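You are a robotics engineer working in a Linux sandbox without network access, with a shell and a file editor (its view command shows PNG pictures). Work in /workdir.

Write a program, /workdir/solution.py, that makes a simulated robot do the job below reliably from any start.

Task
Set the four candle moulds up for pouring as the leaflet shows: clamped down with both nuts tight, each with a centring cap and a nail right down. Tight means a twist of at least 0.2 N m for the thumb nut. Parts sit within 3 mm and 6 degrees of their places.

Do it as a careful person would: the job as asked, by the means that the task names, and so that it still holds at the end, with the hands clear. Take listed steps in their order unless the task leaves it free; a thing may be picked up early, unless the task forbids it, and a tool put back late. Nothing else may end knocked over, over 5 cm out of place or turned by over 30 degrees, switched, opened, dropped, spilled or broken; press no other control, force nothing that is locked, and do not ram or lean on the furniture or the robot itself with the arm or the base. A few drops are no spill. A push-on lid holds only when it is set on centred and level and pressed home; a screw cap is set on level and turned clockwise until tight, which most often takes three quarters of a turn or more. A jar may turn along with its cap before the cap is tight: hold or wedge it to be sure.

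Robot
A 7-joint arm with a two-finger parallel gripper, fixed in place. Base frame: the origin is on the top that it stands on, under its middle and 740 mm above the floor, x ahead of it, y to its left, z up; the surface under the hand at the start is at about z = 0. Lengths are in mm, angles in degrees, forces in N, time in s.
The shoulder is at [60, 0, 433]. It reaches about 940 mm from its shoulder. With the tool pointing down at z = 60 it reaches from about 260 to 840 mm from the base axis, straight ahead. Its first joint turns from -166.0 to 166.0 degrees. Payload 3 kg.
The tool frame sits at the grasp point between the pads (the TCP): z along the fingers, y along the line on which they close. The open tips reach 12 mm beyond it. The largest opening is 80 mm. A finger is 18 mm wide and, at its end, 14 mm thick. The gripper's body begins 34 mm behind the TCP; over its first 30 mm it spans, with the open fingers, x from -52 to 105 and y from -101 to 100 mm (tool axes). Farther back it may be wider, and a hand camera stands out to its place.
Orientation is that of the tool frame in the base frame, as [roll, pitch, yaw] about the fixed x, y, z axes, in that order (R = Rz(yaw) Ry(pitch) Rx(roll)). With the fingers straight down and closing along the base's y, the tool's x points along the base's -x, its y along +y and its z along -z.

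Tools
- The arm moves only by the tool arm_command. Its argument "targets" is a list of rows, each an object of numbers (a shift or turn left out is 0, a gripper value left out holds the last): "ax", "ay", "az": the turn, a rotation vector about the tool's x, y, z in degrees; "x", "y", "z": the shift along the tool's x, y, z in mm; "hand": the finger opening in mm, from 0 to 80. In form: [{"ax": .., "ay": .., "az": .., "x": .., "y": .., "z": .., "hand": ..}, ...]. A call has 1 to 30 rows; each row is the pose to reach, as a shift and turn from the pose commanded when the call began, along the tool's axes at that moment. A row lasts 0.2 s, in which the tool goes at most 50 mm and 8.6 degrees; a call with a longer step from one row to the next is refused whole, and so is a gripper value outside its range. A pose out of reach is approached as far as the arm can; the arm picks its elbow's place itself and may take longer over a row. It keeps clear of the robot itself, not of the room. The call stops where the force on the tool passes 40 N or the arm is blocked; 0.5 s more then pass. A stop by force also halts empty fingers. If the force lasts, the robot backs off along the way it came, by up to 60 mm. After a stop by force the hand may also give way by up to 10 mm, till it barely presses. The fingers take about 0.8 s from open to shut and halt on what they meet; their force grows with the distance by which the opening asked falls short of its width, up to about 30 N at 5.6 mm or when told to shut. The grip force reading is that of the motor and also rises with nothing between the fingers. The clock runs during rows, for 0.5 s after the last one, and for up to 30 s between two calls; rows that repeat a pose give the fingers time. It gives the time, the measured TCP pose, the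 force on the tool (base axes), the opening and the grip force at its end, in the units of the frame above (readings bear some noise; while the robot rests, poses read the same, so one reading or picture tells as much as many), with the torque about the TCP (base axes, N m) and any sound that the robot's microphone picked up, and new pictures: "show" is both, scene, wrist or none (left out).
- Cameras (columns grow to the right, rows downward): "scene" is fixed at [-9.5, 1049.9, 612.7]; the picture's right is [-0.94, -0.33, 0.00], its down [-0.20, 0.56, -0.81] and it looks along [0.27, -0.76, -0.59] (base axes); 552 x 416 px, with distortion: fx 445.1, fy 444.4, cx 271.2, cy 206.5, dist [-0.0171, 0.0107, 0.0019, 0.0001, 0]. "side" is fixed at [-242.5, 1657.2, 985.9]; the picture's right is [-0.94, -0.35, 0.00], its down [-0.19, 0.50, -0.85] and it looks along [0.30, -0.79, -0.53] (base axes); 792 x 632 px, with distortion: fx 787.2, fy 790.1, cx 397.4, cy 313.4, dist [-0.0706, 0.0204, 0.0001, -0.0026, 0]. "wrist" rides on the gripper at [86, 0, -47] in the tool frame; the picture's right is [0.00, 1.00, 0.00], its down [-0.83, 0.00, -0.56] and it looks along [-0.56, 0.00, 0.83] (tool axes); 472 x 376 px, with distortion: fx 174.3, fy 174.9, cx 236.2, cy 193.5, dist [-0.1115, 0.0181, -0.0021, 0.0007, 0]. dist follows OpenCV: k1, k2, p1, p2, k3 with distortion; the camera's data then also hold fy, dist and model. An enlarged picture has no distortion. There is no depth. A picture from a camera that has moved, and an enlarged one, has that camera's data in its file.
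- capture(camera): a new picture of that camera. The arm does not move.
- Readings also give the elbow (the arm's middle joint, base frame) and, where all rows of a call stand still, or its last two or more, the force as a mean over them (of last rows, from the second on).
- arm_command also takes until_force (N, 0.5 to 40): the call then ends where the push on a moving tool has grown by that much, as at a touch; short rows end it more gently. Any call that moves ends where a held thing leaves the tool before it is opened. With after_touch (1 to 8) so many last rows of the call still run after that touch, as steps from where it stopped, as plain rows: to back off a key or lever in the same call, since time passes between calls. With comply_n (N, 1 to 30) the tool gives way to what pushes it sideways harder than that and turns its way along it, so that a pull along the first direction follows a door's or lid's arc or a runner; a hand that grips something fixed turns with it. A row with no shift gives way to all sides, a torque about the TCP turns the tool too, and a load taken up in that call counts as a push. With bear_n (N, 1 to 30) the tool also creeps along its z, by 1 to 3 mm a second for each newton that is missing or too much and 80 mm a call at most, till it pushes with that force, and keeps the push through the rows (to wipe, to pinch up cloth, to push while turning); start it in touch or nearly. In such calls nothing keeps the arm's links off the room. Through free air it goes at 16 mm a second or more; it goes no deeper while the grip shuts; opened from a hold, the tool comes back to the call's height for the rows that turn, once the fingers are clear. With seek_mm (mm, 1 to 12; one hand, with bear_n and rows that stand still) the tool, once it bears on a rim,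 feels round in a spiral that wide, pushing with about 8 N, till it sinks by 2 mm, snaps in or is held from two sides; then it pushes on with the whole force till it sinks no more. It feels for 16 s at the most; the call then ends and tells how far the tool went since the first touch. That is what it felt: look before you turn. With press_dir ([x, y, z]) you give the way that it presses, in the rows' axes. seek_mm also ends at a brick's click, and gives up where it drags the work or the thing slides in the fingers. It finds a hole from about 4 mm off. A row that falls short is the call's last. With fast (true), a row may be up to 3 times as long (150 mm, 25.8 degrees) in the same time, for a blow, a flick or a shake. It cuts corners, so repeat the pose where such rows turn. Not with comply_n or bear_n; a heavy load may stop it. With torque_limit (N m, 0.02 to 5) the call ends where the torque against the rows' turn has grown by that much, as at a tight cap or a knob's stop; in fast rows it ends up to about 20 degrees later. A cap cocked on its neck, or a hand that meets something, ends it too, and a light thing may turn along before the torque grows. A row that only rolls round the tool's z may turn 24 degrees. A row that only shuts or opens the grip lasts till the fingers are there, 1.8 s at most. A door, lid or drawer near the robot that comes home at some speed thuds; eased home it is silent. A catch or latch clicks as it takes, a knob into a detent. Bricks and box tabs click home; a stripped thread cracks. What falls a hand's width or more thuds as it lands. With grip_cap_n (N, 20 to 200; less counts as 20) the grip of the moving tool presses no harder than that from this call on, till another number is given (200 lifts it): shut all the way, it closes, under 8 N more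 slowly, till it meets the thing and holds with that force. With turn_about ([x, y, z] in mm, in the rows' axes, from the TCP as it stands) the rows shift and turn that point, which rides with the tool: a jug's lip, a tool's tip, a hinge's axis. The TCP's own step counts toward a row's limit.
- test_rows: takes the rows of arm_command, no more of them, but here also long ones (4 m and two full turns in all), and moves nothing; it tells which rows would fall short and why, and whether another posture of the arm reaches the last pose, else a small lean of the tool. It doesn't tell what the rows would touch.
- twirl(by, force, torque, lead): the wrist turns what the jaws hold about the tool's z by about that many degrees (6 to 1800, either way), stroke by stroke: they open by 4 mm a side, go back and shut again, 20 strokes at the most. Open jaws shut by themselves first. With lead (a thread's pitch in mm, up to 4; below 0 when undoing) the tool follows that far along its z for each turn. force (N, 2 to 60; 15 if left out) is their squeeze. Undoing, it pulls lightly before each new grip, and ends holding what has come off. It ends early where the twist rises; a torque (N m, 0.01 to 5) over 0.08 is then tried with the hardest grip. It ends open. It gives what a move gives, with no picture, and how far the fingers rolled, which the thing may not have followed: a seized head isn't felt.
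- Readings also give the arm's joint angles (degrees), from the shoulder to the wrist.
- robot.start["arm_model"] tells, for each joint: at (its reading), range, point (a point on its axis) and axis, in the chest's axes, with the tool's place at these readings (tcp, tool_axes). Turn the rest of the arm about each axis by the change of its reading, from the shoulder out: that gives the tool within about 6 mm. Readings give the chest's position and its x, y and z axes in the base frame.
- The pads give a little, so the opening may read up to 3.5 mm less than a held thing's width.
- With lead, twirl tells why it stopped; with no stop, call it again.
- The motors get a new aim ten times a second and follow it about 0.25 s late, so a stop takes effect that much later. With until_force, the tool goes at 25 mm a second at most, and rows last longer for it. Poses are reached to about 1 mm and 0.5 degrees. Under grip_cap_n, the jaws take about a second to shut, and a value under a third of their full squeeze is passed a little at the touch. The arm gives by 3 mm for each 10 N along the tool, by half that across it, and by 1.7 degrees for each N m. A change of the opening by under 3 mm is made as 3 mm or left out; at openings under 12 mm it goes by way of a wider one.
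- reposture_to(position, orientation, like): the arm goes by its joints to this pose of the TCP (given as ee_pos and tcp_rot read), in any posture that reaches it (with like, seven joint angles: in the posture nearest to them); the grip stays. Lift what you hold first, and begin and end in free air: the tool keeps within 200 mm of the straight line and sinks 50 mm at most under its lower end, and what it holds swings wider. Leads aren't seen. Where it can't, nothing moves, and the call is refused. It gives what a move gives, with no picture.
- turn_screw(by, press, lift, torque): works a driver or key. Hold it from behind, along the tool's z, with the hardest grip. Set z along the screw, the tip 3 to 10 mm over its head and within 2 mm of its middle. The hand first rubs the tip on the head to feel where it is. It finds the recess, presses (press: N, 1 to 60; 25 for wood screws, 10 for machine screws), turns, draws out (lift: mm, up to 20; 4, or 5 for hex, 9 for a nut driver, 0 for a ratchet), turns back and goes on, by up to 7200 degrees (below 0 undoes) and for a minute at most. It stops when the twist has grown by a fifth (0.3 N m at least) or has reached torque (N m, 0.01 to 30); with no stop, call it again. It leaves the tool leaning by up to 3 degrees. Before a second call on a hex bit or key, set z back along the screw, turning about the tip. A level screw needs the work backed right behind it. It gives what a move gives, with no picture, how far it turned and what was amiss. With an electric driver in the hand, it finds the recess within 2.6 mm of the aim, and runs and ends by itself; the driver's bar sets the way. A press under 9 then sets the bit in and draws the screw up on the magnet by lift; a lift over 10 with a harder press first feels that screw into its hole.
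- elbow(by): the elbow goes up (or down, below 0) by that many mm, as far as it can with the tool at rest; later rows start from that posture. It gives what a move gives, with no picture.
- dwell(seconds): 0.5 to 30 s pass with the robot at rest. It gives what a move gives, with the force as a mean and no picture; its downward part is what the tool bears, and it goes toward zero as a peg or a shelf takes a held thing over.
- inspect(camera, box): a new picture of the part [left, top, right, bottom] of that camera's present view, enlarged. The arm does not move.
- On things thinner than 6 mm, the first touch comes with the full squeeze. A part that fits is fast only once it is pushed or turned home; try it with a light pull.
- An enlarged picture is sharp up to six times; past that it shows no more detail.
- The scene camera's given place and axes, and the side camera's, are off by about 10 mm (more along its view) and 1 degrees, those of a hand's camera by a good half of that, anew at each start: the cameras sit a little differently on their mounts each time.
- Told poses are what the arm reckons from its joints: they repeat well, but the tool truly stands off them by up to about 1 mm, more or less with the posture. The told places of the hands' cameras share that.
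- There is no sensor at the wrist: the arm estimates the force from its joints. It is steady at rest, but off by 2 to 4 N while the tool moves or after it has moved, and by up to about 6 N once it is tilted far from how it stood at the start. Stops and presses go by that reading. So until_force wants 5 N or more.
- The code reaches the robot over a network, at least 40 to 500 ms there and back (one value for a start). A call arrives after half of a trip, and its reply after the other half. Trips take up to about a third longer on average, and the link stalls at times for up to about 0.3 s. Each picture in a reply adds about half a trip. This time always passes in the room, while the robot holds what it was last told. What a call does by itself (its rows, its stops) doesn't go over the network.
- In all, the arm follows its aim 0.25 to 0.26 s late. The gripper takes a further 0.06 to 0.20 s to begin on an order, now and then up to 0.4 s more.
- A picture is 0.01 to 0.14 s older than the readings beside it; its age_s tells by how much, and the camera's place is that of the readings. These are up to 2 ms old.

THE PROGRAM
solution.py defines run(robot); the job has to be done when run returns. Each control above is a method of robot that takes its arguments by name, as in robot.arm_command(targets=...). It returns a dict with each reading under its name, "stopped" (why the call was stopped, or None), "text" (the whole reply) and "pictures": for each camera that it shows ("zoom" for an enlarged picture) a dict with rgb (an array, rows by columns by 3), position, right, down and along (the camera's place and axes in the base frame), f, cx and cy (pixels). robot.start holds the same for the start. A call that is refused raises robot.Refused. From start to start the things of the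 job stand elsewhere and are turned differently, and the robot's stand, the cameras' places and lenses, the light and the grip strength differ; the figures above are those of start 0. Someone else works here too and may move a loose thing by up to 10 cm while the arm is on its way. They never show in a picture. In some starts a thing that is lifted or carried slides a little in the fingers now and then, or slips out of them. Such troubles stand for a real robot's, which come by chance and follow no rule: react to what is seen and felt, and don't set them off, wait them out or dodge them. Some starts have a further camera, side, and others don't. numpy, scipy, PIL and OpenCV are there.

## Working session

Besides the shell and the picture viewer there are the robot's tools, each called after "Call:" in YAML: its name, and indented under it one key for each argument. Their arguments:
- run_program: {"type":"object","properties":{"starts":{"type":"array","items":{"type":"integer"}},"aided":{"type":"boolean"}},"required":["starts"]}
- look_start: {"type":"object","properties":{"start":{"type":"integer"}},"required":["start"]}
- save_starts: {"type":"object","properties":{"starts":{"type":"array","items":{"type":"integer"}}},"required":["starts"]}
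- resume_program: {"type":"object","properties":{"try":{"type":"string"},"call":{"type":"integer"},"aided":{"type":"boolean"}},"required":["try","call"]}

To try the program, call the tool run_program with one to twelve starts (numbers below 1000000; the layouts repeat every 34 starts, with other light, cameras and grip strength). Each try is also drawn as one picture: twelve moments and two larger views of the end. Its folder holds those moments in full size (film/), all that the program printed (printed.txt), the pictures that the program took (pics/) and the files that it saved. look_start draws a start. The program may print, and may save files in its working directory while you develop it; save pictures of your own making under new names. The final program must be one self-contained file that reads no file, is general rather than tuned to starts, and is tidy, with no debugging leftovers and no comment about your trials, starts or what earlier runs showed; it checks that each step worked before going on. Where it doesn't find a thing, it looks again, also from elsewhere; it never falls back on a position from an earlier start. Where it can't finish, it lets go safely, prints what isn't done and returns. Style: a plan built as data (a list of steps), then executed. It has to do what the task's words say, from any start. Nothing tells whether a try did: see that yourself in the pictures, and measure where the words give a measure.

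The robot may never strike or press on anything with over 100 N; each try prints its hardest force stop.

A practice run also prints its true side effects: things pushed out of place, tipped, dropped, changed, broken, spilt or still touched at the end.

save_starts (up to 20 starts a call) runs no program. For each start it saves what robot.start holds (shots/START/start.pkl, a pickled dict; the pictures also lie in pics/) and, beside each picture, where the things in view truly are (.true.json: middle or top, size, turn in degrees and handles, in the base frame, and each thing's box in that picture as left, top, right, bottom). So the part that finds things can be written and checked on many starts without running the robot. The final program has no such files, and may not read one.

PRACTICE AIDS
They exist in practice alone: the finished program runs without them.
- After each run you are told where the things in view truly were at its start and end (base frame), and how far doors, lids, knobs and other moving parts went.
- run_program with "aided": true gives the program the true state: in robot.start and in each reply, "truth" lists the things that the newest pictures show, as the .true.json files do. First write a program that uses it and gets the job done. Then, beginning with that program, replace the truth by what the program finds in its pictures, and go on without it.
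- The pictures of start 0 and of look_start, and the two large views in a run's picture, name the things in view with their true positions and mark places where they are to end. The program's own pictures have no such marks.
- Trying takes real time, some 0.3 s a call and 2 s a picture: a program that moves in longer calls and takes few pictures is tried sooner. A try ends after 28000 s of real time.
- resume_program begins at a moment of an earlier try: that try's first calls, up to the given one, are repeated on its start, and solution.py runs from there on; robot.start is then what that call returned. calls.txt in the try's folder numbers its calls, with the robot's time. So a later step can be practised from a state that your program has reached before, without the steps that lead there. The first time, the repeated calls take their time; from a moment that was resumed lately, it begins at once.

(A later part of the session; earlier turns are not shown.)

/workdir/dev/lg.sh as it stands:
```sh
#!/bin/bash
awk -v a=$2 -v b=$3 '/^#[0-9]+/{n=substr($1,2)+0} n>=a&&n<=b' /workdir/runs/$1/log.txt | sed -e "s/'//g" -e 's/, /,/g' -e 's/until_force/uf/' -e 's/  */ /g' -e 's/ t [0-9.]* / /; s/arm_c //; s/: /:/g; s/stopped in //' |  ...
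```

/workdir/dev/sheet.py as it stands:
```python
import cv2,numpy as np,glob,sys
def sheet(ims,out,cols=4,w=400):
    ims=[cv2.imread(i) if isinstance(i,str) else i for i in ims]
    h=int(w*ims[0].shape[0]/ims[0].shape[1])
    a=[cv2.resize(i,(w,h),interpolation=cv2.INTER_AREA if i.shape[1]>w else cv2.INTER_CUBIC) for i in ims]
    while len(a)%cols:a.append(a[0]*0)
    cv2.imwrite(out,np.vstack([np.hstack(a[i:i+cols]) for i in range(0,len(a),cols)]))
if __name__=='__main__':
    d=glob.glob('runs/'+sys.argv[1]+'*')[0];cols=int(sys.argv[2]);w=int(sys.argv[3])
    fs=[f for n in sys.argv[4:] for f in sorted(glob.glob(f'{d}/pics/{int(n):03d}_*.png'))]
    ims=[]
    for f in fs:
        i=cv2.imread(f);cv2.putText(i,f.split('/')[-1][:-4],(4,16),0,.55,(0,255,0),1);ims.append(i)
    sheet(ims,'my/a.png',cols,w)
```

```bash
cd /workdir && cat src/s8_job.py
```

```text
# ----------------------------------------------------------------------------------------- the job

HOVER = 45  # How high over a part the hand stands to look at it closely.
# The sideways shifts that are tried in turn when a part catches on the rim of its seat.
NUDGES = [(0, 0), (0, 0), (0.8, 0), (-0.8, 0), (0, 0.8), (0, -0.8), *grid((-1, 1), (-1, 1))]
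CLAMP_TOP, PITCH, TWIST = 68, 1.25, 0.4


class Seat(NamedTuple):
    """Where a part belongs, in the cooling plate's frame."""

    name: str
    kind: Kind
    T: np.ndarray


def descent(T, load=None):
    """Poses on the way straight down to T."""
    height = aloft(T, load)[2, 3] - T[2, 3]
    return [raised(T, by) for by in (max(height, HOVER), 20, 0)]


def landings(goals, load):
    """The options for lowering a load onto one of the (cost, pose) goals."""
    grip = inv(load.T)
    tools = [(cost, goal @ grip, goal) for cost, goal in goals]
    return [(cost + lean_cost(T), descent(T, load), goal) for cost, T, goal in tools
            if is_level(T) and lean_of(T) < 85]


def attitudes(part):
    """The turns with which a part may be set down: upright, on its side, and as it is."""
    sideways = [pitched(part.kind.side) @ at(yaw=spin) for spin in range(0, 360, 15)]
    return ([] if part.kind is NAILS else [ORIGIN], [] if part.kind is CLAMPS else sideways,
            [pose(part.T[:3, :3], 0)])


class Fitter:
    """The steps of the job. Each may be run again after a setback."""

    def __init__(self, robot):
        self.arm = Arm(robot)
        self.bench, self.grasp = Bench(self.arm), None
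        self.trying, self.flops = [], []  # The tool's pose in this try, and in those that failed.

    @property
    def girth(self):
        """How wide the load is when it isn't squeezed."""
        return max(self.arm.opening, self.grasp.width if self.arm.load.kind.give else 0)

    def survey(self):
        self.bench.survey()

    def reluctance(self, T):
        """A cost that makes a new try differ from those that failed."""
        return 2 * sum(norm(motion_of(inv(flop) @ T)) < 25 for flop in self.flops)

    def approach(self, options, opening, *without):
        """Brings the hand to the best of these options and gives its label, if there is any."""
        options = [(cost + self.reluctance(poses[-1]), poses, (poses[-1:], label))
                   for cost, poses, label in options]
        _, joints, choice = self.bench.space(*without).cheapest(options, opening, self.arm.joints)
        if choice is None:
            return None
        self.trying, label = choice
        self.bench.travel(joints)
        return label

    def seat_goals(self, seat):
        yaws = (0, 180) if seat.kind.keyed else range(0, 360, 15)
        return [(drop / 10, self.bench.plate.T @ seat.T @ at(z=drop, yaw=yaw))
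                for drop in seat.kind.drops for yaw in yaws]

    def free_goals(self, part, turns):
        """Poses in which a part, turned so, can be set down and taken up again."""
        space, goals = self.bench.space(part), []
        rests = [raised(part.shape.resting(turn), 3) for turn in turns]
        height, width, _ = part.kind.holds[-1]
        for spot in self.bench.free_spots(part) if turns else ():
            for yaw in range(0, 360, 30):
                T, cost = at(*spot, yaw) @ rests[0], 0
                if 60 < tilt_of(T) < 120:
                    again = at(*apply(T, height * UP)) @ grip_pose(12, heading(-T[:, 2]), 40)
                    option = 0, descent(again), None
                    cost = space.cheapest([option], width + SPARE, self.arm.joints)[0]
                goals += [(cost, at(*spot, yaw) @ rest) for rest in rests if cost < np.inf]
        return goals

    def prospects(self, seat, part):
        """Holds and goals for a part: its seat, else places to set it down and take it anew."""
        upright, sideways, as_it_is = attitudes(part)
        yield square_holds, self.seat_goals(seat)
        yield square_holds, self.free_goals(part, upright)
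        if tilt_of(part.T) > 45:
            yield square_holds, self.free_goals(part, sideways)
        yield rough_holds, self.free_goals(part, as_it_is)

    def best_grasp(self, part, holds, goals, coming=(), bound=np.inf):
        """The best grasp that can bring a part to one of the goals, and the posture above it."""
        bodies, best = [*self.bench.bodies(part), *coming], None
        space = Space(bodies + self.bench.fences, self.arm.jams)
        for grasp in grasps(part, holds(part), bodies) if goals else ():
            option = grasp.cost + self.reluctance(grasp.T), descent(grasp.T), None
            cost, first, _ = space.cheapest([option], grasp.opening, self.arm.joints, bound)
            if first is not None:
                options = landings(goals, part.moved(at(y=grasp.aside) @ inv(grasp.T)))
                cost, last, _ = space.cheapest([(cost + c, *rest) for c, *rest in options],
                                               grasp.width + SPARE, first, bound)
                if last is not None:
                    bound, best = cost - 0.05, (grasp._replace(cost=cost), first)
        return best

    def pick(self, seat):
        """Takes up a part for this seat."""
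        bench, kind = self.bench, seat.kind
        in_the_way = bench.riders(bench.plate)
        for part in sorted(bench.stock(kind), key=lambda part: (
                part not in in_the_way, tilt_of(part.T) > 5, -norm(part.middle - SHOULDER))):
            for holds, goals in self.prospects(seat, part):
                if plan := self.best_grasp(part, holds, goals):
                    return self.take(part, *plan)
        raise Setback(f"no {kind.name} was found that the hand can take")

    def take(self, part, grasp, joints):
        arm, bench, kind = self.arm, self.bench, part.kind
        self.trying = [grasp.T]
        bench.travel(joints)
        arm.set_opening(grasp.opening)
        T = bench.sight(part) @ grasp.T
        self.lower(T)
        arm.set_opening(0)
        part.T = T @ at(y=grasp.aside) @ inv(T) @ part.T
        if not grasp.least < arm.opening < grasp.width + 3:
            arm.set_opening(grasp.opening)
            raise Setback(f"the fingers didn't close on the {kind.name}")
        self.trying = []
        bench.loose.remove(part)
        arm.load, self.grasp = Part(kind, inv(T) @ part.T), grasp
        arm.rise()

    def make_room(self, seats):
        """Moves aside the caps that would be hard to get at once these seats are filled."""
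        coming = [Part(seat.kind, self.bench.plate.T @ seat.T) for seat in seats]
        if self.arm.load:
            self.put_down()
        if self.bench.missing(CAPS):
            self.bench.search(CAPS)
        for cap in self.bench.stock(CAPS):
            if min(body.distance(cap.skin).min() for body in coming) < 100:
                task = cap, square_holds, self.free_goals(cap, [ORIGIN])
                later = self.best_grasp(*task, coming)
                if now := self.best_grasp(*task, (), later[0].cost - 2.5 if later else np.inf):
                    self.take(cap, *now)
                    self.put_down()

    def carry(self, goals):
        """Brings the load over the easiest of these goals and gives that one, if there is any."""
        return self.approach(landings(goals, self.arm.load), round(self.girth) + SPARE)

    def sight_load(self, view=None):
        """Measures how the part sits in the fingers; tells whether it is seen there."""
        arm, part = self.arm, self.arm.load.moved(self.arm.T)
        view = view or arm.look(around([part], 25))
        view.screens = view.screens[:1]
        axis, closing = part.T[:3, 2], arm.T[:3, 1]
        across = unit(np.cross(closing, axis) + 1e-9 * part.T[:3, 0])
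        pads = pose(np.c_[across, np.cross(axis, across), axis], apply(arm.T, PAD_MIDDLE * UP))
        squash = pads @ np.diag([1, arm.opening / self.girth, 1, 1]) @ inv(pads)
        forms = [part, part.moved(squash)] if self.girth > arm.opening + 2 else [part]
        turn, found = 1.5 * arm.load.kind.keyed, []
        for spans, step in (([3, 0, 3, 0, 2, 0], 1.5),
                            ([12, 0, 32, 0, 50, turn], max(2, part.shape.radius / 20))):
            fits = [locate([view], [form], pads, spans, [2, 1, 2, 1, 2, turn], (), step)
                    for form in forms]
            found.append(max(fits, key=lambda fit: fit[1]))
            if found[0][1] > SURE:
                break
        shifted = found[-1][1] > max(found[0][1] + 0.05, POSSIBLE)
        change, share = found[-1 if shifted else 0]
        if share > FAINT:
            arm.load.T = inv(arm.T) @ change @ part.T
        view.screens = arm.screens()
        return share > FAINT

    def let_go(self, place):
        """Opens the fingers, and looks how the part has come to rest at this place."""
        arm, bench = self.arm, self.bench
        part, opening = Part(arm.load.kind, place), self.girth + SPARE - 3
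        arm.load, arm.clue = None, place
        arm.set_opening(opening)
        arm.lift(HOVER)
        change, share = locate([arm.look(around([part], 12))], [part], at(*part.middle),
                               [3, 3, 6, 0, 0, 0], [2, 2, 3, 2, 2, 3], bench.bodies())
        if share < SURE:
            raise Setback(f"the {part.kind.name} isn't seen where it was let go")
        bench.loose.append(bench.part_at(part.kind, change @ part.T))

    def put_down(self):
        """Sets the load on a free spot by touch; it is turned only if it is seen in the hand."""
        arm, seen = self.arm, self.sight_load()
        part = Part(arm.load.kind, arm.T @ arm.load.T)
        for turns in attitudes(part)[0 if seen else -1:]:
            goal = self.carry(self.free_goals(part, turns))
            if goal is not None:
                if not arm.feel(raised(goal @ inv(arm.load.T), 12), 9):
                    arm.feel(raised(arm.aim, -24), 6, step=2)
                self.let_go(goal)
                return
        raise Setback(f"there is no place to put the {part.kind.name} down")

    def lower(self, T):
        """Goes down to T through what should be free air."""
        if self.arm.feel(T, 9):
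            self.bench.review()
            raise Setback("the hand met something on its way down")

    def line_up(self, place, depth):
        """Brings the held part by sight close over a place on the plate; gives it as it is seen."""
        arm = self.arm
        for _ in range(3):
            goal, held = self.bench.plate.T @ place, arm.load.T
            mouth = square(goal[:2, 3], 25, 25, [goal[2, 3] + depth - 10])
            view = arm.look(np.vstack([around([arm.load.moved(arm.T)], 12), mouth]))
            if not self.sight_load(view) or tilt_of(inv(held) @ arm.load.T) > 10:
                raise Setback(f"the {arm.load.kind.name} has shifted in the fingers")
            goal = self.bench.sight_assembly(view, goal) @ goal
            above = raised(goal @ inv(arm.load.T), depth + 18)
            if norm(motion_of(inv(arm.T) @ above)) < 4:
                break
            self.lower(above)
        return goal

    def insert(self, seat, goal):
        """Lowers the held part into its seat by touch; gives the place where it went in."""
        arm, kind, place = self.arm, seat.kind, inv(self.bench.plate.T) @ goal
        depth = seat.T[2, 3] + kind.entry - goal[2, 3]
        for nudge in NUDGES:
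            goal = self.line_up(place, depth)
            tool = at(*nudge) @ goal @ inv(arm.load.T)
            self.lower(raised(tool, depth + 5))
            bottom = raised(tool, 0 if kind is NAILS else -3)
            arm.feel(bottom, 7, step=2)
            for _ in range(3):
                if 1.5 < arm.T[2, 3] - tool[2, 3] < depth - 2:
                    arm.feel(bottom, 15, step=2)
            short = arm.T[2, 3] - tool[2, 3]
            if goal[2, 3] + short < seat.T[2, 3] + kind.drops[-1] + 2.5:
                return goal
            arm.lift(depth + 18 - short)
        raise Setback(f"the {kind.name} stopped {short:.0f} mm above its seat")

    def is_seated(self, part, seat):
        miss = inv(self.bench.plate.T @ seat.T) @ part.T
        x, y, z = apply(miss, part.shape.middle) - part.shape.middle
        turn = abs(wrapped(yaw_of(miss), 180)) * part.kind.keyed
        across, along = part.kind.leeway
        return np.hypot(x, y) < across and abs(z) < along and max(tilt_of(miss), turn) < 5

    def fit(self, seat):
        """Puts a part on its seat, after setting it down for a better grip if need be."""
        arm, bench, kind = self.arm, self.bench, seat.kind
        for _ in range(5):
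            if not arm.load:
                if bench.missing(kind):
                    bench.search(kind, [bench.plate.T @ seat.T])
                for part in bench.stock(kind):
                    if self.is_seated(part, seat):
                        bench.loose.remove(part)
                        bench.fitted[seat.name] = Part(kind, bench.plate.T @ seat.T)
                        return
                self.pick(seat)
            goal = self.carry(self.seat_goals(seat)) if self.sight_load() else None
            if goal is None:
                self.put_down()
            else:
                self.let_go(flattened(self.insert(seat, goal), seat.T[2, 3]))
        raise Setback(f"the {kind.name} won't sit in its place")

    def hover_over(self, seat, height, opening, rolls=((),)):
        """Brings the hand over a fitted part; gives the pose with its pads at that height."""
        arm, bench, part = self.arm, self.bench, self.bench.fitted[seat.name]
        poses = [part.T @ grip_pose(height, yaw) for yaw in range(0, 360, 15)]
        options = [(rank, [*descent(T), *(T @ at(yaw=roll) for roll in way)], T)
                   for T in poses for rank, way in enumerate(rolls)]
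        T = self.approach(options, opening, part)
        if T is None:
            raise NoWay(f"the hand can't get over {seat.name}")
        arm.set_opening(opening)
        T = bench.sight_assembly(arm.look(around([part], 35)), part.T) @ T
        self.lower(raised(T, 25))
        return T

    def over_nut(self, seat):
        """Brings the hand over a nut; gives the pose to grip it and its gap to the clamp plate."""
        T = self.hover_over(seat, 14, 38, rolls=((-70, 70), (-40, 40), (-20, 20), ()))
        nut = self.bench.fitted[seat.name]
        view = self.arm.look(around([nut], 8))
        change, share = locate([view], [nut], nut.T, [1.5, 1.5, 9, 0, 0, 0],
                               [0.5, 0.5, 5, 0, 0, 0], self.bench.bodies(nut))
        if share < LIKELY:
            raise Setback("the nut isn't seen on its stud")
        nut.T = raised(nut.T, change[2, 3])
        return change @ T, nut.T[2, 3] - CLAMP_TOP

    def turn_nut(self, grip, by, force):
        """Turns a nut clockwise; tells whether the twist rose to TWIST."""
        self.lower(grip)
        reply = self.arm.call("twirl", by=float(by), force=force, torque=TWIST, lead=PITCH)
        return "torque asked" in (reply["stopped"] or "")

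    def run_down(self, seat):
        """Turns a nut till it nearly touches; pulled tight alone it would tip the clamp plate."""
        for _ in range(8):
            grip, gap = self.over_nut(seat)
            if gap < 1.2:
                return
            self.turn_nut(grip, min(360 * (gap - 0.6) / PITCH, 700), 15)
        raise Setback(f"the nut is still {gap:.1f} mm over the clamp plate")

    def tighten(self, seat):
        """Turns a nut till the twist is felt, or till the hardest grip has slipped round it."""
        felt = any(self.turn_nut(self.over_nut(seat)[0], 400, 30) for _ in range(2))
        if self.over_nut(seat)[1] > 1:
            raise Setback("the nut is stuck" if felt else "the nut doesn't come down")

    def press(self, seat):
        """Pushes a nail home with the shut fingertips, and feels that its head is low enough."""
        T = self.hover_over(seat, 109, 0)
        self.arm.feel(raised(T, -8), 12, step=2.5)
        proud = self.arm.T[2, 3] - T[2, 3]
        self.arm.lift(HOVER)
        if abs(proud) > 2:
            raise Setback(f"the nail's head is {proud:.0f} mm off its height")

    def check(self, seats):
        """Looks at these seats from two sides, and fills again any that has lost its part."""
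        bench, views = self.bench, []
        for seat in seats:
            if seat.name not in bench.fitted:
                self.fit(seat)
        for side in (-70, 70):
            bench.stand_over(bench.plate.middle, 260, side)
            views.append(self.arm.look(around(bench.assembly, 10)))
        bench.sight_assembly(views[-1], bench.plate.T)
        for seat in seats:
            part = bench.fitted[seat.name]
            if ratings(views, [part], ORIGIN[None], 1, bench.bodies(part))[0] < LIKELY:
                del bench.fitted[seat.name]
                raise Setback(f"{seat.name} isn't seen in its place")

    def give_up(self):
        """Puts down whatever is held and takes the hand away."""
        if self.arm.load:
            with suppress(Setback):
                self.put_down()
        if self.arm.load:
            self.arm.feel(raised(self.arm.T, -self.arm.T[2, 3]), 6)
            self.let_go(self.arm.T @ self.arm.load.T)
        self.arm.rise()


def seats(kind, places, z):
    return [Seat(f"{kind.name} {k + 1}", kind, at(*place, z)) for k, place in enumerate(places)]


def build_plan(plate):
    """The job as a list of (what it is called, step, arguments), the nearest recess first."""
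    recesses = sorted(RECESSES, key=lambda place: norm(apply(plate.T, (*place, 0)) - SHOULDER))
    moulds, caps, nails = (seats(kind, recesses, z) for kind, z in
                           ((MOULDS, 10), (CAPS, 71.2), (NAILS, 14)))
    clamp, nuts = Seat(CLAMPS.name, CLAMPS, at(z=62)), seats(NUTS, STUDS, 75.4)
    return [*((f"fit {seat.name}", Fitter.fit, (seat,)) for seat in moulds),
            ("check the moulds", Fitter.check, (moulds,)),
            ("make room round the plate", Fitter.make_room, ([clamp, *nuts],)),
            *((f"fit {seat.name}", Fitter.fit, (seat,)) for seat in [clamp, *nuts]),
            *((f"run {seat.name} down", Fitter.run_down, (seat,)) for seat in nuts[::-1]),
            *((f"tighten {seat.name}", Fitter.tighten, (seat,)) for seat in nuts * 2),
            *((f"fit {seat.name}", Fitter.fit, (seat,)) for seat in caps + nails),
            *((f"press {seat.name} home", Fitter.press, (seat,)) for seat in nails),
            ("check the set-up", Fitter.check, (caps,))]


def attempt(fitter, name, step, arguments, tries=12):
    """Runs a step till it works; tells whether it did."""
    fitter.flops = []
    for _ in range(tries):
        fitter.trying = []
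        try:
            step(fitter, *arguments)
            return True
        except Setback as setback:
            fitter.flops += fitter.trying
            print(f"{name}: {setback}")
    return False


def run(robot):
    fitter = Fitter(robot)
    if not attempt(fitter, "find the parts", Fitter.survey, ()):
        print("Not done: the kit wasn't found, so nothing is set up")
        return
    plan = build_plan(fitter.bench.plate)
    for done, entry in enumerate(plan):
        if not attempt(fitter, *entry):
            attempt(fitter, "let go", Fitter.give_up, (), tries=2)
            print("Not done: " + ", ".join(name for name, _, _ in plan[done:]))
            return
    print("The moulds are ready for pouring.")
```

```bash
cd /workdir && cat src/s5_planning.py src/s6_arm.py
```

```text
# ---------------------------------------------------------------------------------------- planning

FINGERS_DOWN = np.diag([1.0, -1.0, -1.0, 1.0])
PAD_MIDDLE = 3
TALLEST = 100  # The hand swings above this height, so it misses things that have been moved.
BERTH = 17  # The room that the hand keeps from things as it swings past.
SPARE = 13  # How much wider than a part the fingers open.
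SHUT = 1.2  # Fingers that are closer than this hold nothing.
LEANS = np.array([0, 8, 15, 25, 35, 45, 55, 65, 80, 90, 100, 120, 135, 155, 180])


def grip_pose(height, yaw, lean=0):
    """The tool with its pads at a height on the z axis and its camera toward yaw.

    A lean above zero tips the hand away from the camera's side.
    """
    return at(0, 0, height, yaw) @ FINGERS_DOWN @ pitched(lean) @ at(z=-PAD_MIDDLE)


def lean_of(T):
    return 180 - tilt_of(T)


def is_level(T):
    """Whether the two fingers are at about the same height."""
    return abs(T[2, 1]) < 0.27


class Grasp(NamedTuple):
    cost: float
    T: np.ndarray  # The tool's pose.
    width: float
    least: float  # The fingers haven't got the part if they close further than this.
    leeway: float  # How much higher the pads may sit.
    aside: float = 0  # How far the hand stands off the part, which the closing fingers draw in.

    @property
    def opening(self):
        return self.width + SPARE + 2 * abs(self.aside)


def square_holds(part):
    """Grasps with the pads square on a part, so that it stays as it is."""
    downhill = heading(part.T[2, :2]) if tilt_of(part.T) > 5 else 0
    kind, leans = part.kind, np.unique(wrapped(np.r_[LEANS, -LEANS]))
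    least = max((1 - kind.give) * min(width for _, width, _ in kind.holds) - 3, SHUT)
    for rank, (height, width, leeway) in enumerate(kind.holds):
        shifts = spread(leeway - 0.5, 4) if 45 < tilt_of(part.T) < 160 else [0]
        for yaw, lean, shift in grid(range(0, 360, 15), leans, shifts):
            T = part.T @ grip_pose(height + shift, downhill + yaw, lean)
            yield Grasp(rank + abs(shift) / 10, T, width, least, leeway - abs(shift), kind.slide)


def rough_holds(part):
    """Grasps from any side, which let a part turn as it will; they serve to move it elsewhere."""
    for yaw, lean in grid(range(0, 360, 15), (0, 15, -15, 30, -28, 45, 60)):
        T = at(*part.middle) @ grip_pose(0, yaw, lean)
        x, y, _ = abs(apply(inv(T), part.skin)).T
        width = 2 * y[x < 16].max()
        yield Grasp(width / 10, T, width, SHUT, 10, 26)


def grasps(part, holds, bodies):
    """Those of the holds that leave the pads room among these bodies, easiest first."""
    near = [body for body in bodies if body.distance(part.skin).min() < 30] + [part]
    pads, found = np.vstack([piece.skin(4) for piece in gripper(4.5)[0:6:3]]), []
    for hold in holds:
        if lean_of(hold.T) < 68 and is_level(hold.T):
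            rises = np.arange(0, hold.leeway, 0.5)
            points = apply(hold.T, pads + np.sign(pads) * [0, hold.width / 2, 0])
            gaps = clearance(near, (points + rises[:, None, None] * UP).reshape(-1, 3))
            found += [hold._replace(cost=hold.cost + lean_cost(hold.T) + np.sqrt(abs(aside)) / 2,
                                    T=raised(hold.T, rise) @ at(y=aside), aside=aside)
                      for rise in rises[gaps.reshape(len(rises), -1).min(1) > 1.1][:1]
                      for aside in spread(hold.aside, 13)]
    return sorted((grasp for grasp in found if grasp.opening <= 80), key=lambda grasp: grasp.cost)


def lean_cost(T):
    return lean_of(T) / 40 + (lean_of(T) / 60) ** 2


def lowest(T, load=None):
    """The height of the lowest point of the hand and its load, a body posed in the tool frame."""
    return apply(T, np.vstack([HAND.skin, load.skin]) if load else HAND.skin)[:, 2].min()


def aloft(T, load=None):
    """The pose straight above this one from which the hand may swing."""
    return raised(T, max(TALLEST + BERTH + 11 - lowest(T, load), 0))


def shortfall(value, least, ample):
    """A cost that is 0 from ample up, 1 at least, and infinite below that."""
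    return np.where(value < least, np.inf, (np.maximum(ample - value, 0) / (ample - least)) ** 2)


class Space:
    """The free space among a set of bodies; jams are postures to be shunned."""

    def __init__(self, bodies, jams):
        self.cloud, self.jams = np.vstack([body.skin for body in bodies]), jams
        sparse = self.cloud[np.unique(self.cloud // 12, axis=0, return_index=True)[1]]
        self.tree, self.sparse_tree, self.known = cKDTree(self.cloud), cKDTree(sparse), {}

    def near(self, T, middle, radius):
        return apply(inv(T), self.cloud[self.tree.query_ball_point(apply(T, middle), radius)])

    def hand_gaps(self, T, opening):
        """The room left round the fingers, and round the rest of the hand."""
        points = self.near(T, (20, 0, -50), 160)
        points = points[(points[:, 2] < 40) & (points[:, 0] > -80)]
        gaps = []
        for piece in gripper(opening) + HAND_FITTINGS:
            middle = apply(T, (*piece.centre, (piece.z0 + piece.z1) / 2))
            height = middle[2] - abs(T[2, :3]) @ (*piece.size, (piece.z1 - piece.z0) / 2)
            gaps.append(min(piece.distance(points).min(initial=25), height))
        return min(gaps[:6]), min(gaps[6:])

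    def body_gap(self, shape, T):
        return shape.distance(self.near(T, shape.middle, shape.radius + 25)).min(initial=25)

    def arm_gaps(self, frames):
        gaps = self.sparse_tree.query(ball_centres(frames, ARM_BALLS), distance_upper_bound=115)[0]
        return (gaps - ARM_BALLS[:, 4]).min(1) - 3

    def posture_costs(self, joints):
        frames = frames_of(joints)
        awkward = ((np.minimum(joints[:, 1], 0) / 70) ** 2 + (joints[:, 2] / 110) ** 2
                   + (joints[:, 4] / 150) ** 2)
        stretched = shortfall(joints[:, 3], 36, 55)
        flipped = np.interp(abs(joints[:, 4]), (55, 90, 115, 135), (0, 4.5, 4.5, 3.5))
        jammed = sum(4 * (abs(joints - jam)[:, :6].max(1) < 25) for jam in self.jams)
        return (awkward + stretched + flipped + jammed
                + 1.5 * shortfall(room_to_limits(joints), 3, 24).sum(1)
                + 3 * shortfall(self_clearance(frames), 14, 50)
                + 3 * shortfall(self.arm_gaps(frames), 12, 50))

    def ways_through(self, poses):
        """The postures from which the tool can go straight through these poses, and their costs."""
        first = joints = postures(poses[0])
        cost = np.zeros(len(first))
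        for start, goal in zip([None, *poses], poses):
            if not len(cost):
                break
            if start is not None:
                joints = follow(joints, start, goal)
                cost[norm(frames_of(joints)[:, 7, :3, 3] - goal[:3, 3], axis=1) > 1] = np.inf
            cost = cost + self.posture_costs(joints) / len(poses)
            keep = np.isfinite(cost)
            first, joints, cost = first[keep], joints[keep], cost[keep]
        return first, cost

    def hand_cost(self, poses, opening):
        fingers, hand = np.transpose([self.hand_gaps(T, opening) for T in poses])
        return (1.5 * shortfall(fingers, 0.5, 5) + 2 * shortfall(hand, 4, 18)).max()

    def recall(self, method, poses, *arguments):
        """What a method gives for these poses, worked out once for all that are nearly the same."""
        rounded = np.rint(np.array(poses)[:, :3] * [12, 12, 12, 0.7]).astype(int)
        key = method.__name__, rounded.tobytes(), arguments
            self.known[key] = method(poses, *arguments)

    def cheapest(self, options, opening, present, bound=np.inf):
        """The best of these (cost, poses, label) options, as (total cost, posture, label)."""
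        best = (bound, None, None)
        for cost, poses, label in sorted(options, key=lambda option: option[0]):
            if cost < best[0]:
                cost += self.recall(self.hand_cost, poses, opening)
            if cost < best[0]:
                first, costs = self.recall(self.ways_through, poses)
                costs = cost + costs + 0.5 * abs(first - present).max(1, initial=0) / 180
                if costs.min(initial=np.inf) < best[0]:
                    best = (costs.min(), first[costs.argmin()], label)
        return best

    def gap(self, T, opening, load):
        """The room left round a swinging hand and its load."""
        carried = self.body_gap(load.shape, T @ load.T) if load else np.inf
        return min(carried, *self.hand_gaps(T, opening), lowest(T, load) - TALLEST)

    def is_clear(self, start, goal, opening, load):
        """Whether the arm can swing between two postures; it may be tight only near the ends."""
        n = 2 + int(abs(goal - start).max() / 1.2)
        frames = frames_of(np.linspace(start, goal, n))
        for gaps in (self_clearance(frames), self.arm_gaps(frames)):
            if gaps[0] < -20:  # The mast stands in the hollow of the forearm, which the balls fill.
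                gaps = gaps[np.argmax(gaps > 13):]
            if gaps.min() < min(11, gaps[0] - 2):
                return False
        tools, needed = frames[:, 7], BERTH
        for end in tools[[0, -1]]:
            away = norm(tools[:, :3, 3] - end[:3, 3], axis=1)
            needed = np.minimum(needed, self.gap(end, opening, load) - 1 + away / 8)
        return all(self.gap(tools[k], opening, load) >= needed[k]
                   for k in sorted(range(n), key=lambda k: k % 8))

    def stopovers(self, start, goal, opening, load):
        """Postures beside the start of a swing, and above its two ends and its middle."""
        yield from (start + turn * np.eye(7)[0] for turn in (-25, 25)
                    if abs(start[0] + turn) < LIMITS[1, 0])
        level = frames_of([start, goal])[:, 7, 2, 3].max()
        for joints in np.linspace(start, goal, 3):
            T = frames_of(joints)[0, 7]
            for rise, out in grid((5, 35, 70, 120, 190), (0, 50, -50, 120)):
                above = at(*out * unit(T[:2, 3] - SHOULDER[:2]), level + rise - T[2, 3]) @ T
                choices, costs = self.ways_through([above])
                if len(choices) and self.gap(above, opening, load) > BERTH + 1:
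                    yield choices[np.argmin(costs + norm(choices - joints, axis=1) / 10)]

    def route(self, start, goal, opening, load):
        """Postures that lead clear of everything to the goal, over a higher way where need be."""
        if self.is_clear(start, goal, opening, load):
            return [goal]
        nodes = np.array([start, goal, *self.stopovers(start, goal, opening, load)])
        lengths = norm(nodes[:, None] - nodes, axis=2) + 8 * (1 - np.eye(len(nodes)))
        queue, reached = [(0, 0, (0,))], set()
        while queue:
            _, length, way = heapq.heappop(queue)
            end = way[-1]
            if end in reached or end and not self.is_clear(*nodes[list(way[-2:])], opening, load):
                continue
            if end == 1:
                return nodes[list(way[1:])]
            reached.add(end)
            for k in set(range(len(nodes))) - reached:
                longer = length + lengths[end, k]
                heapq.heappush(queue, (longer + lengths[k, 1], longer, (*way, k)))
        raise NoWay("the arm has no clear way there")
# --------------------------------------------------------------------------------------- the robot


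class Arm:
    """The robot's controls in terms of poses in the base frame."""

    def __init__(self, robot):
        self.robot, self.reading = robot, robot.start
        pictures = robot.start["pictures"]
        self.cameras = {name: Camera(picture) for name, picture in pictures.items()}
        self.camera, self.mount = self.cameras["wrist"], inv(self.T) @ told_pose(pictures["wrist"])
        self.aim = self.T
        self.load = None  # The held part, posed in the tool frame.
        self.clue = self.T  # Near where a part was last lost.
        self.jams = []  # The postures in which the arm has been blocked.

    @property
    def T(self):
        rotation = Rotation.from_euler("xyz", self.reading["tcp_rot"], degrees=True)
        return pose(rotation.as_matrix(), self.reading["ee_pos"])

    @property
    def joints(self):
        return np.array(self.reading["joint angles"], float)

    @property
    def opening(self):
        return self.reading["width"]

    def call(self, control, aim=None, **arguments):
        """Calls a control; aim is the pose that it leaves commanded unless it is stopped."""
        try:
            reply = getattr(self.robot, control)(**arguments)
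        except self.robot.Refused as refusal:
            raise NoWay(f"{control} was refused: {refusal}") from refusal
        if "ee_pos" in reply:
            slipped = abs(reply["width"] - self.opening) > 2 or reply["grasp_force"] < 5
            self.reading = reply
            arrived = aim is not None and norm(motion_of(inv(aim) @ self.T)) < 2.5
            self.aim = aim if arrived and not reply["stopped"] else self.T
            if "blocked" in (reply["stopped"] or "") or "robot's body" in reply["text"]:
                self.jams.append(self.joints)
            if self.load and slipped:
                self.report_slip()
        return reply

    def report_slip(self):
        """Shuts the fingers again to learn whether a load that has slipped is still there."""
        load, self.load, self.clue = self.load, None, self.T
        self.set_opening(0)
        if self.opening < SHUT:
            raise Setback(f"the {load.kind.name} has left the fingers")
        self.load = load
        raise Setback(f"the {load.kind.name} has slipped in the fingers")

    def rows(self, steps, hand=None, **options):
        rows = [dict(zip(("x", "y", "z", "ax", "ay", "az"), map(float, step))) for step in steps]
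        if hand is not None:
            rows = [dict(row, hand=float(hand)) for row in rows]
        return self.call("arm_command", self.aim @ motion(steps[-1]), targets=rows, **options)

    def move(self, T, step=20, **options):
        """Goes straight to T, by step mm a row."""
        way = motion_of(inv(self.aim) @ T)
        n = min(1 + int(max(norm(way[:3]) / step, norm(way[3:]) / 7)), 30)
        return self.rows([way * (k + 1) / n for k in range(n)], **options)

    def feel(self, T, force, step=5):
        """Goes slowly toward T; tells whether something was met on the way."""
        return bool(self.move(T, step, until_force=force)["stopped"])

    def lift(self, by):
        if self.move(raised(self.T, by))["stopped"]:
            raise Setback("the hand was stopped on its way up")

    def rise(self):
        """Goes straight up to where the hand may swing."""
        by = aloft(self.T, self.load)[2, 3] - self.T[2, 3]
        if by > 3:
            self.lift(by)

    def set_opening(self, opening):
        if abs(opening - self.opening) > 1.5:
            self.rows(np.zeros((2, 6)), hand=np.clip(opening, 0, 80))

    def swing(self, joints, splits=2):
        """Goes by the joints to this posture; a short stretch that is refused is gone straight."""
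        start, T = self.T, frames_of(joints)[0, 7]
        angles = Rotation.from_matrix(T[:3, :3]).as_euler("xyz", degrees=True)
        try:
            reply = self.call("reposture_to", T, position=T[:3, 3].tolist(),
                              orientation=angles.tolist(), like=joints.tolist())
        except NoWay:
            if splits:
                self.swing((self.joints + joints) / 2, splits - 1)
                return self.swing(joints, splits - 1)
            reply = self.move(T, 10)
            if reply["stopped"]:
                self.move(start, 10)
        if reply["stopped"] or norm(motion_of(inv(T) @ self.T)) > 15:
            raise Setback(f"the arm fell short: {reply['stopped']}")

    def screens(self):
        hand = Body(Shape(30, *gripper(self.opening)), self.T)
        return [hand, self.load.moved(self.T)] if self.load else [hand]

    def glance(self, name):
        """A camera's whole picture."""
        picture = self.call("capture", camera=name)["pictures"][name]
        return View(picture, self.cameras[name], self.screens())

    def enlarge(self, box):
        reply = self.call("inspect", camera="wrist", box=[int(v) for v in box])
        return View(reply["pictures"]["zoom"], self.camera, self.screens())

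    def box_round(self, points):
        return self.camera.box_round(apply(inv(self.T @ self.mount @ self.camera.error), points))

    def look(self, points):
        """The wrist camera's picture, enlarged to these points."""
        return self.enlarge(self.box_round(points))

    def look_closely(self, points):
        """Four overlapping pictures that together show these points."""
        low, high = np.reshape(self.box_round(points), (2, 2))
        corners = low + grid((0, 0.4), (0, 0.4)) * (high - low)
        return [self.enlarge(np.r_[corner, corner + 0.6 * (high - low)]) for corner in corners]
```

```bash
cd /workdir && cat dev/dbg.py dev/rep.py dev/torq.py dev/ls.sh; ls runs | tail -20
```

```text
import warnings;warnings.filterwarnings('ignore','Gimbal')
import time, pickle, sys, traceback
np.set_printoptions(precision=2,suppress=True,linewidth=200)
NC=[0];TRUTH=[None]
_log=open('log.txt','w');_print=print
def log(*a): _print(*a,file=_log,flush=True)
def print(*a): log('!!',*a);_print(f'#{NC[0]}',*a)
def show(T): return np.r_[T[:3,3],Rotation.from_matrix(T[:3,:3]).as_euler('xyz',degrees=True)].round(1)
class Proxy:
    def __init__(s,r):s.r=r;s.start=r.start;s.Refused=r.Refused
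    def __getattr__(s,control):
        def f(**a):
            NC[0]+=1
            try:r=getattr(s.r,control)(**a)
            except s.Refused as e:
                log(f'#{NC[0]} REFUSED',control,e,np.array(a.get('like',0)));raise
            if r.get('truth'):TRUTH[0]=r['truth']
            if 'ee_pos' in r:
                extra=[l for l in r['text'].split('\n') if not l.startswith('stopped') and l.split(':')[0] not in ('time_s','ee_pos','tcp_rot','ft_force','torque','width','grasp_force','joint angles','elbow',"joints allow a turn about the tool's z of",'chest position','chest axes','mean force','stopped','stops so far')]
                o={k:(np.round(v,2).tolist()) for k,v in a.items() if k not in('targets','position','orientation','like')}
                if 'targets' in a:o['to']=[round(v) for v in a['targets'][-1].values()]
                if 'like' in a:o['dq']=int(abs(np.array(r['joint angles'])-a['like']).max())
                log(f'#{NC[0]}',control[:5],o,'t',r['time_s'],r['ee_pos'],'F',r['ft_force'],'w',r['width'],r['grasp_force'],np.round(r['joint angles']).astype(int).tolist(),r['torque'] if control=='twirl' or 'torque_limit' in a else '',(r['stopped'] or '').split(';')[0].replace('the force on the tool changed by as much as was asked','touch'),extra or '')
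            return r
        return f
def draw(view,group,others=(),name=None,S=2):
    im=cv2.resize(view.rgb[:,:,::-1],None,fx=S,fy=S,interpolation=cv2.INTER_CUBIC)
    for u in view.project(view.edges_of(group,others)[0])[0]: cv2.circle(im,tuple(int(v) for v in ((u+.5)*S-.5)*8),10,(0,255,0),-1,cv2.LINE_AA,3)
    if name: cv2.imwrite(f'd{NC[0]:04d}_{name}.jpg',im,[1,70])
    return im
_locate=locate
def locate(views,group,frame,spans,play,others=(),*a,**k):
    ch,s=_locate(views,group,frame,spans,play,others,*a,**k);who=sys._getframe(1).f_code.co_name
    if who not in('sightings','candidates'):
        log('  ',who,'#%d'%NC[0],'%.2f'%s,*(['n%d'%len(views[0].edges_of(group,others)[0])] if who=='sight_assembly' else []),motion_of(inv(frame)@ch@frame).round(1),show(ch@group[0].T))
        if s<.62:draw(views[0],[b.moved(ch) for b in group],others,who)
    return ch,s
_sightings=sightings
def sightings(views,group,rests,*a,**k):
    t=time.process_time();f=_sightings(views,group,rests,*a,**k);n=[n for n,v in globals().items() if v is group[0].shape][0]
    if n in('PLATE','RACK','BOARD','LEAFLET'):log('   sightings',n,'%.0fs'%(time.process_time()-t),*['%.2f %s %d;'%(s,T[:2,3].round().astype(int),yaw_of(T)) for s,T in f[:3]])
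    return f
_cand=Bench.candidates
def cand(self,kind,views,spots,step,tilts,least,*a):
    t=time.process_time();f=_cand(self,kind,views,spots,step,tilts,.2,*a)
    log('   cand',kind.name,'#%d'%NC[0],len(views),len(tilts),'%.0fs'%(time.process_time()-t),*['%.2f %s %d;'%(s,p.middle.round().astype(int),tilt_of(p.T)) for s,p in f[:5]])
    if len(views)==3 and f:cv2.imwrite(f'd{NC[0]:04d}_exam.jpg',np.hstack([cv2.resize(draw(v,[f[0][1]],self.bodies()),(520,420)) for v in views]),[1,70])
    return [x for x in f if x[0]>least]
Bench.candidates=cand
_ratings=ratings
def ratings(*a,**k):
    r=_ratings(*a,**k)
    if sys._getframe(1).f_code.co_name=='check':log('   check',a[1][0].kind.name,r)
    return r
_calibrate=calibrate
def calibrate(c,p,v,o):
    _calibrate(c,p,v,o);log('   cal',motion_of(c.error),show(p.T),np.array([support([x],[p],o) for x,_ in v]))
_best=Fitter.best_grasp
def best(self,part,holds,goals,*a):
    t=time.process_time();r=_best(self,part,holds,goals,*a)
    log('   grasp',holds.__name__[:5],part.kind.name,part.middle.round(),'tilt %d'%tilt_of(part.T),len(goals),'%.0fs'%(time.process_time()-t),r and ('lean %d'%lean_of(r[0].T),show(inv(part.T)@r[0].T).tolist(),r[0].width,float(r[0].aside),'%.1f'%r[0].cost));return r
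Fitter.best_grasp=best
_attempt=attempt
SHAPES={id(v):n for n,v in list(globals().items()) if isinstance(v,Shape)}
STATES=[]
def snapshot(f,name):
    b=f.bench;p=lambda x:x and (SHAPES.get(id(x.shape)) or (x.shape.step,[vars(q) for q in x.shape.prisms]),x.T)
    STATES.append(dict(name=name,call=NC[0],error=f.arm.camera.error,joints=f.arm.joints,plate=p(b.plate),fitted={k:p(v) for k,v in b.fitted.items()},load=p(f.arm.load),**{k:[p(x) for x in getattr(b,k)] for k in('boards','fences','loose')}))
    pickle.dump(STATES,open('states.pkl','wb'))
def attempt(f,name,*a,**k):
_ts=Bench.take_stock
def ts(self,kind,views,*a,**k):
    class F:bench=self;arm=self.arm
    snapshot(F,'stock '+kind.name);return _ts(self,kind,views,*a,**k)
Bench.take_stock=ts
_run=run
def run(robot):
    try:_run(Proxy(robot))
    except Exception:print(traceback.format_exc()[-900:])
from off import *
import lib,os,re
class Run:
    def __init__(s,name):
        s.dir=f'/workdir/runs/{name}';s.k=int(name.split('start')[1]);d=f'/workdir/my/keep/{s.k}'
        d=d if os.path.isdir(d) else s.dir+'/pics'
        fs=sorted((f for f in glob.glob(d+'/*.png') if '/000_' not in f),key=lambda f:int(os.path.basename(f).split('_')[0]))
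        n=[int(l.split()[0]) for l in open(s.dir+'/calls.txt') if 'inspect' in l or 'capture' in l]
        assert len(n)==len(fs),(len(n),len(fs));s.files=dict(zip(n,fs))
        s.states=pickle.load(open(s.dir+'/states.pkl','rb'));s.w={0:80}
        for l in open(s.dir+'/log.txt'):
            m=re.match(r'#(\d+) .* w (\S+) ',l)
            if m:s.w[int(m[1])]=float(m[2])
    def fitter(s,call):
        S=[x for x in s.states if x['call']<=call][-1];f=Fitter(Rob(s.k));b=f.bench
        def un(x):
            if not x:return x
            n,T=x
            if not isinstance(n,str):return Body(Shape(n[0],*[Prism(p['z0'],p['z1'],p['size'],p['centre'],p['holes']) for p in n[1]]),T)
            sh=getattr(lib,n);k=[k for k in KINDS if k.shape is sh]
            return Part(k[0],T) if k else Body(sh,T)
        b.plate=un(S['plate']);b.fitted={k:un(v) for k,v in S['fitted'].items()}
        for k in('boards','fences','loose'):setattr(b,k,[un(x) for x in S[k]])
        f.arm.camera.error=S['error'];s.f=f;return f
    def view(s,call):return pic(s.files[call],s.f.arm,s.w[max(k for k in s.w if k<=call)])
    def last(s,call,n):return [s.view(c) for c in [c for c in s.files if c<=call][-n:]]
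def montage(ims,cols,w=400,name='b'):
    ims=[cv2.resize(i,(w,int(w*.8))) for i in ims];ims+=[ims[0]*0]*(-len(ims)%cols)
    cv2.imwrite(f'/workdir/my/{name}.png',np.vstack([np.hstack(ims[i:i+cols]) for i in range(0,len(ims),cols)]))
_attempt3=attempt
def undo(f,seat):
    f.lower(f.over_nut(seat)[0]);a=f.arm;a.set_opening(0);t=[a.reading['torque'][2]]
    for d in (1,1,1,2,3,5,8):a.rows([[0,0,0,0,0,-d]]*2);t.append(a.reading['torque'][2])
    log('   UNDO',seat.name,a.reading['grasp_force'],t);a.set_opening(38)
def attempt(f,name,*a,**k):
    if name=='fit cap 1':
        for s in seats(NUTS,STUDS,75.4):_attempt3(f,'undo',undo,(s,));_attempt3(f,'tighten again',Fitter.tighten,(s,))
    return _attempt3(f,name,*a,**k)
#!/bin/bash
/workdir/dev/lg.sh $1 $2 $3 400 | grep -v -E "^#[0-9]+ repos \{dq:[0-9]+\}.*\] *$|^#[0-9]+ \{to:\[[-0-9]+,[-0-9]+,[-0-9]+,0,0,0\].*\] *$" | sed -E 's/ \[[-0-9]+,[-0-9]+,[-0-9]+,[-0-9]+,[-0-9]+,[-0-9]+,[-0-9]+\] ?/ /' | cut -c1-${4:-170}
022_start39
022_start43
023_start113
023_start114
023_start123
023_start47
023_start49
023_start63
024_start140
024_start141
024_start143
024_start144
024_start145
024_start146
024_start150
024_start152
024_start154
024_start155
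024_start156
024_start157
```

```bash
cd /workdir && head -50 runs/024_start152/log.txt | cut -c1-220; cat dev/off.py; ls my/keep/152 | head -30
```

```text
== find the parts #0 ['103444', '49272'] cpu 0
#1 arm_c {'to': [0, 0, -18, 0, 0, 0]} t 0.9 [173.7, 387.5, 329.9] F [0.6, -1.1, -0.4] w 80.0 0.1 [72, -16, 2, 153, 0, 43, 73]   
   sightings PLATE 3s 0.84 [267 271] 84; 0.35 [403 522] 89; 0.32 [267  -3] 88;
#3 repos {'dq': 0} t 6.7 [238.0, 261.0, 328.3] F [1.1, -0.6, 1.4] w 80.0 0.1 [26, -39, 34, 166, 27, 50, 99]   
#6 repos {'dq': 2} t 10.7 [288.0, 298.9, 329.6] F [1.5, -1.0, 0.9] w 80.0 0.0 [55, -13, -3, 147, -1, 61, 1]   
#9 repos {'dq': 1} t 15.2 [322.0, 314.8, 327.3] F [1.2, -0.5, -0.4] w 80.0 0.0 [58, -15, -8, 152, -3, 43, -114]   
   sightings PLATE 0s 0.88 [252 267] 84; 0.38 [259 341] 84; 0.37 [245 194] 84;
   sightings PLATE 0s 0.91 [251 261] 84; 0.39 [258 334] 84; 0.29 [242 187] 82;
   sightings PLATE 0s 0.83 [258 259] 84; 0.40 [251 185] 84; 0.36 [264 333] 84;
   cal [-3.12 -2.47 10.69 -0.18  0.16  0.44] [253.4 262.1   0.    0.    0.   84.5] [0.89 0.92 0.84]
   sightings RACK 12s 0.63 [321 520] -89; 0.45 [320   5] -91; 0.42 [601 226] -179;
   sightings BOARD 4s 0.73 [321 514] 90; 0.72 [368 265] 0; 0.67 [320   5] 88;
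   sightings LEAFLET 1s 0.84 [557 259] -89; 0.53 [552 152] -89; 0.46 [530 470] -86;
#12 repos {'dq': 0} t 35.9 [281.6, 258.6, 151.5] F [1.8, -1.2, 0.5] w 80.0 0.0 [51, 10, -2, 158, 33, 24, -155]   
#14 repos {'dq': 5} t 40.1 [261.0, 271.7, 154.2] F [0.9, -0.9, 0.6] w 80.0 0.0 [108, 14, -42, 162, 50, 12, -36]   
#16 repos {'dq': 2} t 44.3 [258.0, 250.9, 153.9] F [1.4, 1.0, 1.0] w 80.0 0.1 [110, 12, -44, 165, 54, 11, 80]   
#18 repos {'dq': 1} t 46.9 [293.2, 522.4, 261.3] F [1.0, 0.0, -0.4] w 80.0 0.1 [70, 18, -4, 122, 1, 40, 72]   
#24 repos {'dq': 1} t 53.1 [339.5, 500.4, 261.9] F [0.4, 0.2, 0.6] w 80.0 0.1 [54, 18, 7, 122, -3, 40, -71]   
#30 repos {'dq': 2} t 57.2 [355.2, 106.8, 240.7] F [1.2, -1.1, 1.0] w 80.0 0.1 [39, -6, -11, 156, -25, 55, -23]   
#36 repos {'dq': 0} t 61.5 [358.3, -95.2, 240.3] F [3.5, -0.6, 0.0] w 80.0 0.0 [-11, -6, -16, 156, 23, 54, 24]   
   cal [-3.11 -4.35 10.66 -0.47  0.17  0.45] [253.1 262.3   0.    0.    0.   84.5] [0.86 0.89 0.82 0.63 0.23 0.32 0.8  0.85 0.67 0.33]
!! find the parts: the pictures of the cooling plate don't agree
#42 arm_c {'to': [45, -1, -77, 0, 0, 0]} t 66.1 [357.4, -95.1, 330.0] F [2.0, -1.6, -0.2] w 80.0 0.0 [-14, -20, -15, 154, 16, 69, 33]   
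   sightings PLATE 3s 0.83 [267 271] 84; 0.36 [ 147 -483] 101; 0.35 [405 522] 89;
#44 repos {'dq': 0} t 72.5 [236.9, 261.5, 328.3] F [2.3, 0.4, 1.4] w 80.0 0.0 [26, -39, 34, 166, 27, 51, 99]   
#47 repos {'dq': 2} t 76.5 [288.2, 298.6, 330.1] F [0.1, -0.8, 1.1] w 80.0 0.0 [56, -13, -3, 147, -1, 61, 1]   
#50 repos {'dq': 0} t 80.9 [322.0, 314.7, 327.6] F [1.9, -1.2, 0.7] w 80.0 0.1 [56, -15, -6, 152, -2, 43, -115]   
   sightings PLATE 0s 0.88 [252 267] 84; 0.38 [259 341] 84; 0.38 [246 194] 84;
   sightings PLATE 0s 0.90 [251 261] 84; 0.41 [244 187] 84; 0.39 [257 334] 84;
   sightings PLATE 0s 0.81 [258 259] 84; 0.37 [264 333] 84; 0.30 [245 184] 84;
   cal [-3.63 -2.51 10.68 -0.2   0.27  0.29] [253.4 261.9   0.    0.    0.   84.7] [0.89 0.92 0.82]
   sightings RACK 10s 0.63 [320 520] -89; 0.45 [321   5] 88; 0.42 [601 226] -179;
   sightings BOARD 4s 0.73 [320 514] 90; 0.72 [368 265] 0; 0.67 [321   5] 88;
   sightings LEAFLET 1s 0.83 [558 260] -89; 0.52 [552 152] -89; 0.47 [540 366] -84;
#53 repos {'dq': 4} t 100.2 [281.6, 258.6, 152.1] F [1.9, -1.4, 1.9] w 80.0 0.2 [46, 10, 2, 158, 31, 24, -154]   
#55 repos {'dq': 4} t 104.4 [261.0, 271.2, 153.9] F [0.9, -1.0, 0.6] w 80.0 0.0 [109, 14, -43, 162, 50, 12, -36]   
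#57 repos {'dq': 1} t 108.7 [257.7, 250.3, 153.5] F [0.8, -0.5, 0.3] w 80.0 0.0 [110, 12, -44, 165, 54, 11, 80]   
#59 repos {'dq': 1} t 111.3 [292.7, 522.6, 261.4] F [1.3, -1.3, 0.7] w 80.0 0.0 [69, 18, -3, 122, 2, 40, 71]   
#65 repos {'dq': 3} t 117.4 [338.8, 500.2, 261.9] F [1.3, -0.9, -0.2] w 80.0 0.1 [52, 18, 9, 122, -4, 40, -70]   
#71 repos {'dq': 0} t 121.6 [356.0, 106.5, 240.3] F [2.2, -0.9, -0.1] w 80.0 0.1 [38, -5, -9, 156, -25, 55, -23]   
#77 repos {'dq': 1} t 125.9 [359.4, -95.0, 241.0] F [1.7, -0.9, -0.2] w 80.0 0.1 [-10, -6, -17, 156, 22, 54, 25]   
   cal [-2.17 -4.41 10.81 -0.48  0.03  0.46] [252.9 262.2   0.    0.    0.   84.4] [0.8  0.91 0.81 0.73 0.21 0.38 0.75 0.81 0.67 0.39]
!! find the parts: the pictures of the cooling plate don't agree
#83 arm_c {'to': [45, 0, -77, 0, 0, 0]} t 130.6 [359.6, -94.7, 329.9] F [2.2, -1.1, -0.5] w 80.0 0.1 [-12, -19, -16, 154, 16, 69, 34]   
   sightings PLATE 3s 0.83 [267 270] 84; 0.34 [ 145 -473] 101; 0.33 [404 521] 87;
#85 repos {'dq': 0} t 136.8 [238.0, 261.0, 327.4] F [1.6, -1.0, 0.9] w 80.0 0.0 [26, -39, 34, 166, 27, 50, 99]   
#88 repos {'dq': 2} t 140.9 [288.7, 297.5, 329.7] F [0.8, -1.1, 0.9] w 80.0 0.0 [55, -13, -3, 147, -1, 61, 0]   
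#91 repos {'dq': 1} t 145.3 [322.6, 313.5, 327.7] F [2.3, -0.5, 0.6] w 80.0 0.1 [57, -15, -7, 152, -3, 43, -115]   
   sightings PLATE 0s 0.88 [252 267] 84; 0.38 [259 341] 84; 0.37 [246 194] 84;
   sightings PLATE 0s 0.91 [251 261] 84; 0.40 [245 188] 84; 0.39 [258 334] 84;
import sys,pickle,json,time,glob;sys.path.insert(0,'/workdir/dev')
from lib import *
from sheet import sheet
np.set_printoptions(precision=2,suppress=True,linewidth=200)
I=np.eye(4)
def show(T): return np.r_[T[:3,3],Rotation.from_matrix(T[:3,:3]).as_euler('xyz',degrees=True)]
def draw(view,group,others=(),S=2):
    im=cv2.resize(view.rgb[:,:,::-1],None,fx=S,fy=S,interpolation=cv2.INTER_CUBIC)
    if group:
        for u in view.project(view.edges_of(group,others)[0])[0]: cv2.circle(im,tuple(int(v) for v in ((u+.5)*S-.5)*8),8,(0,255,0),-1,cv2.LINE_AA,3)
    return im
class C: error=np.eye(4)
def unpack(d,cam,opening=80):
    M=d['matrix'];T=d['told']
    return View(dict(rgb=d['rgb'],f=M[0,0],fy=M[1,1],cx=M[0,2]+.5,cy=M[1,2]+.5,position=T[:3,3],right=T[:3,0],down=T[:3,1],along=T[:3,2]),cam,[Body(Shape(30,*gripper(opening)),d['hand'])])
def load(f):
    d=pickle.load(open(f,'rb'));cam=C();cam.error=d['error']
    for k,v in d.items():
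        if isinstance(v,list):d[k]=[unpack(x,cam) for x in v]
        elif isinstance(v,dict):d[k]=unpack(v,C() if k=='scene' else cam)
    return d
class Rob:
    class Refused(Exception):pass
    def __init__(s,k):s.start=pickle.load(open(f'/workdir/shots/{k%34}/start.pkl','rb'))
def pic(f,arm,opening=80):
    d=json.load(open(f[:-4]+'.json'));d['rgb']=cv2.imread(f)[:,:,::-1]
    return View(d,arm.camera,[Body(Shape(30,*gripper(opening)),told_pose(d)@inv(arm.mount))])
000_scene.json
000_scene.png
000_side.json
000_side.png
000_wrist.json
000_wrist.png
002_scene.json
002_scene.png
005_zoom.json
005_zoom.png
006_zoom.json
006_zoom.png
008_zoom.json
008_zoom.png
009_zoom.json
009_zoom.png
012_zoom.json
012_zoom.png
013_zoom.json
013_zoom.png
016_zoom.json
016_zoom.png
018_zoom.json
018_zoom.png
021_zoom.json
021_zoom.png
023_zoom.json
023_zoom.png
024_zoom.json
024_zoom.png
```

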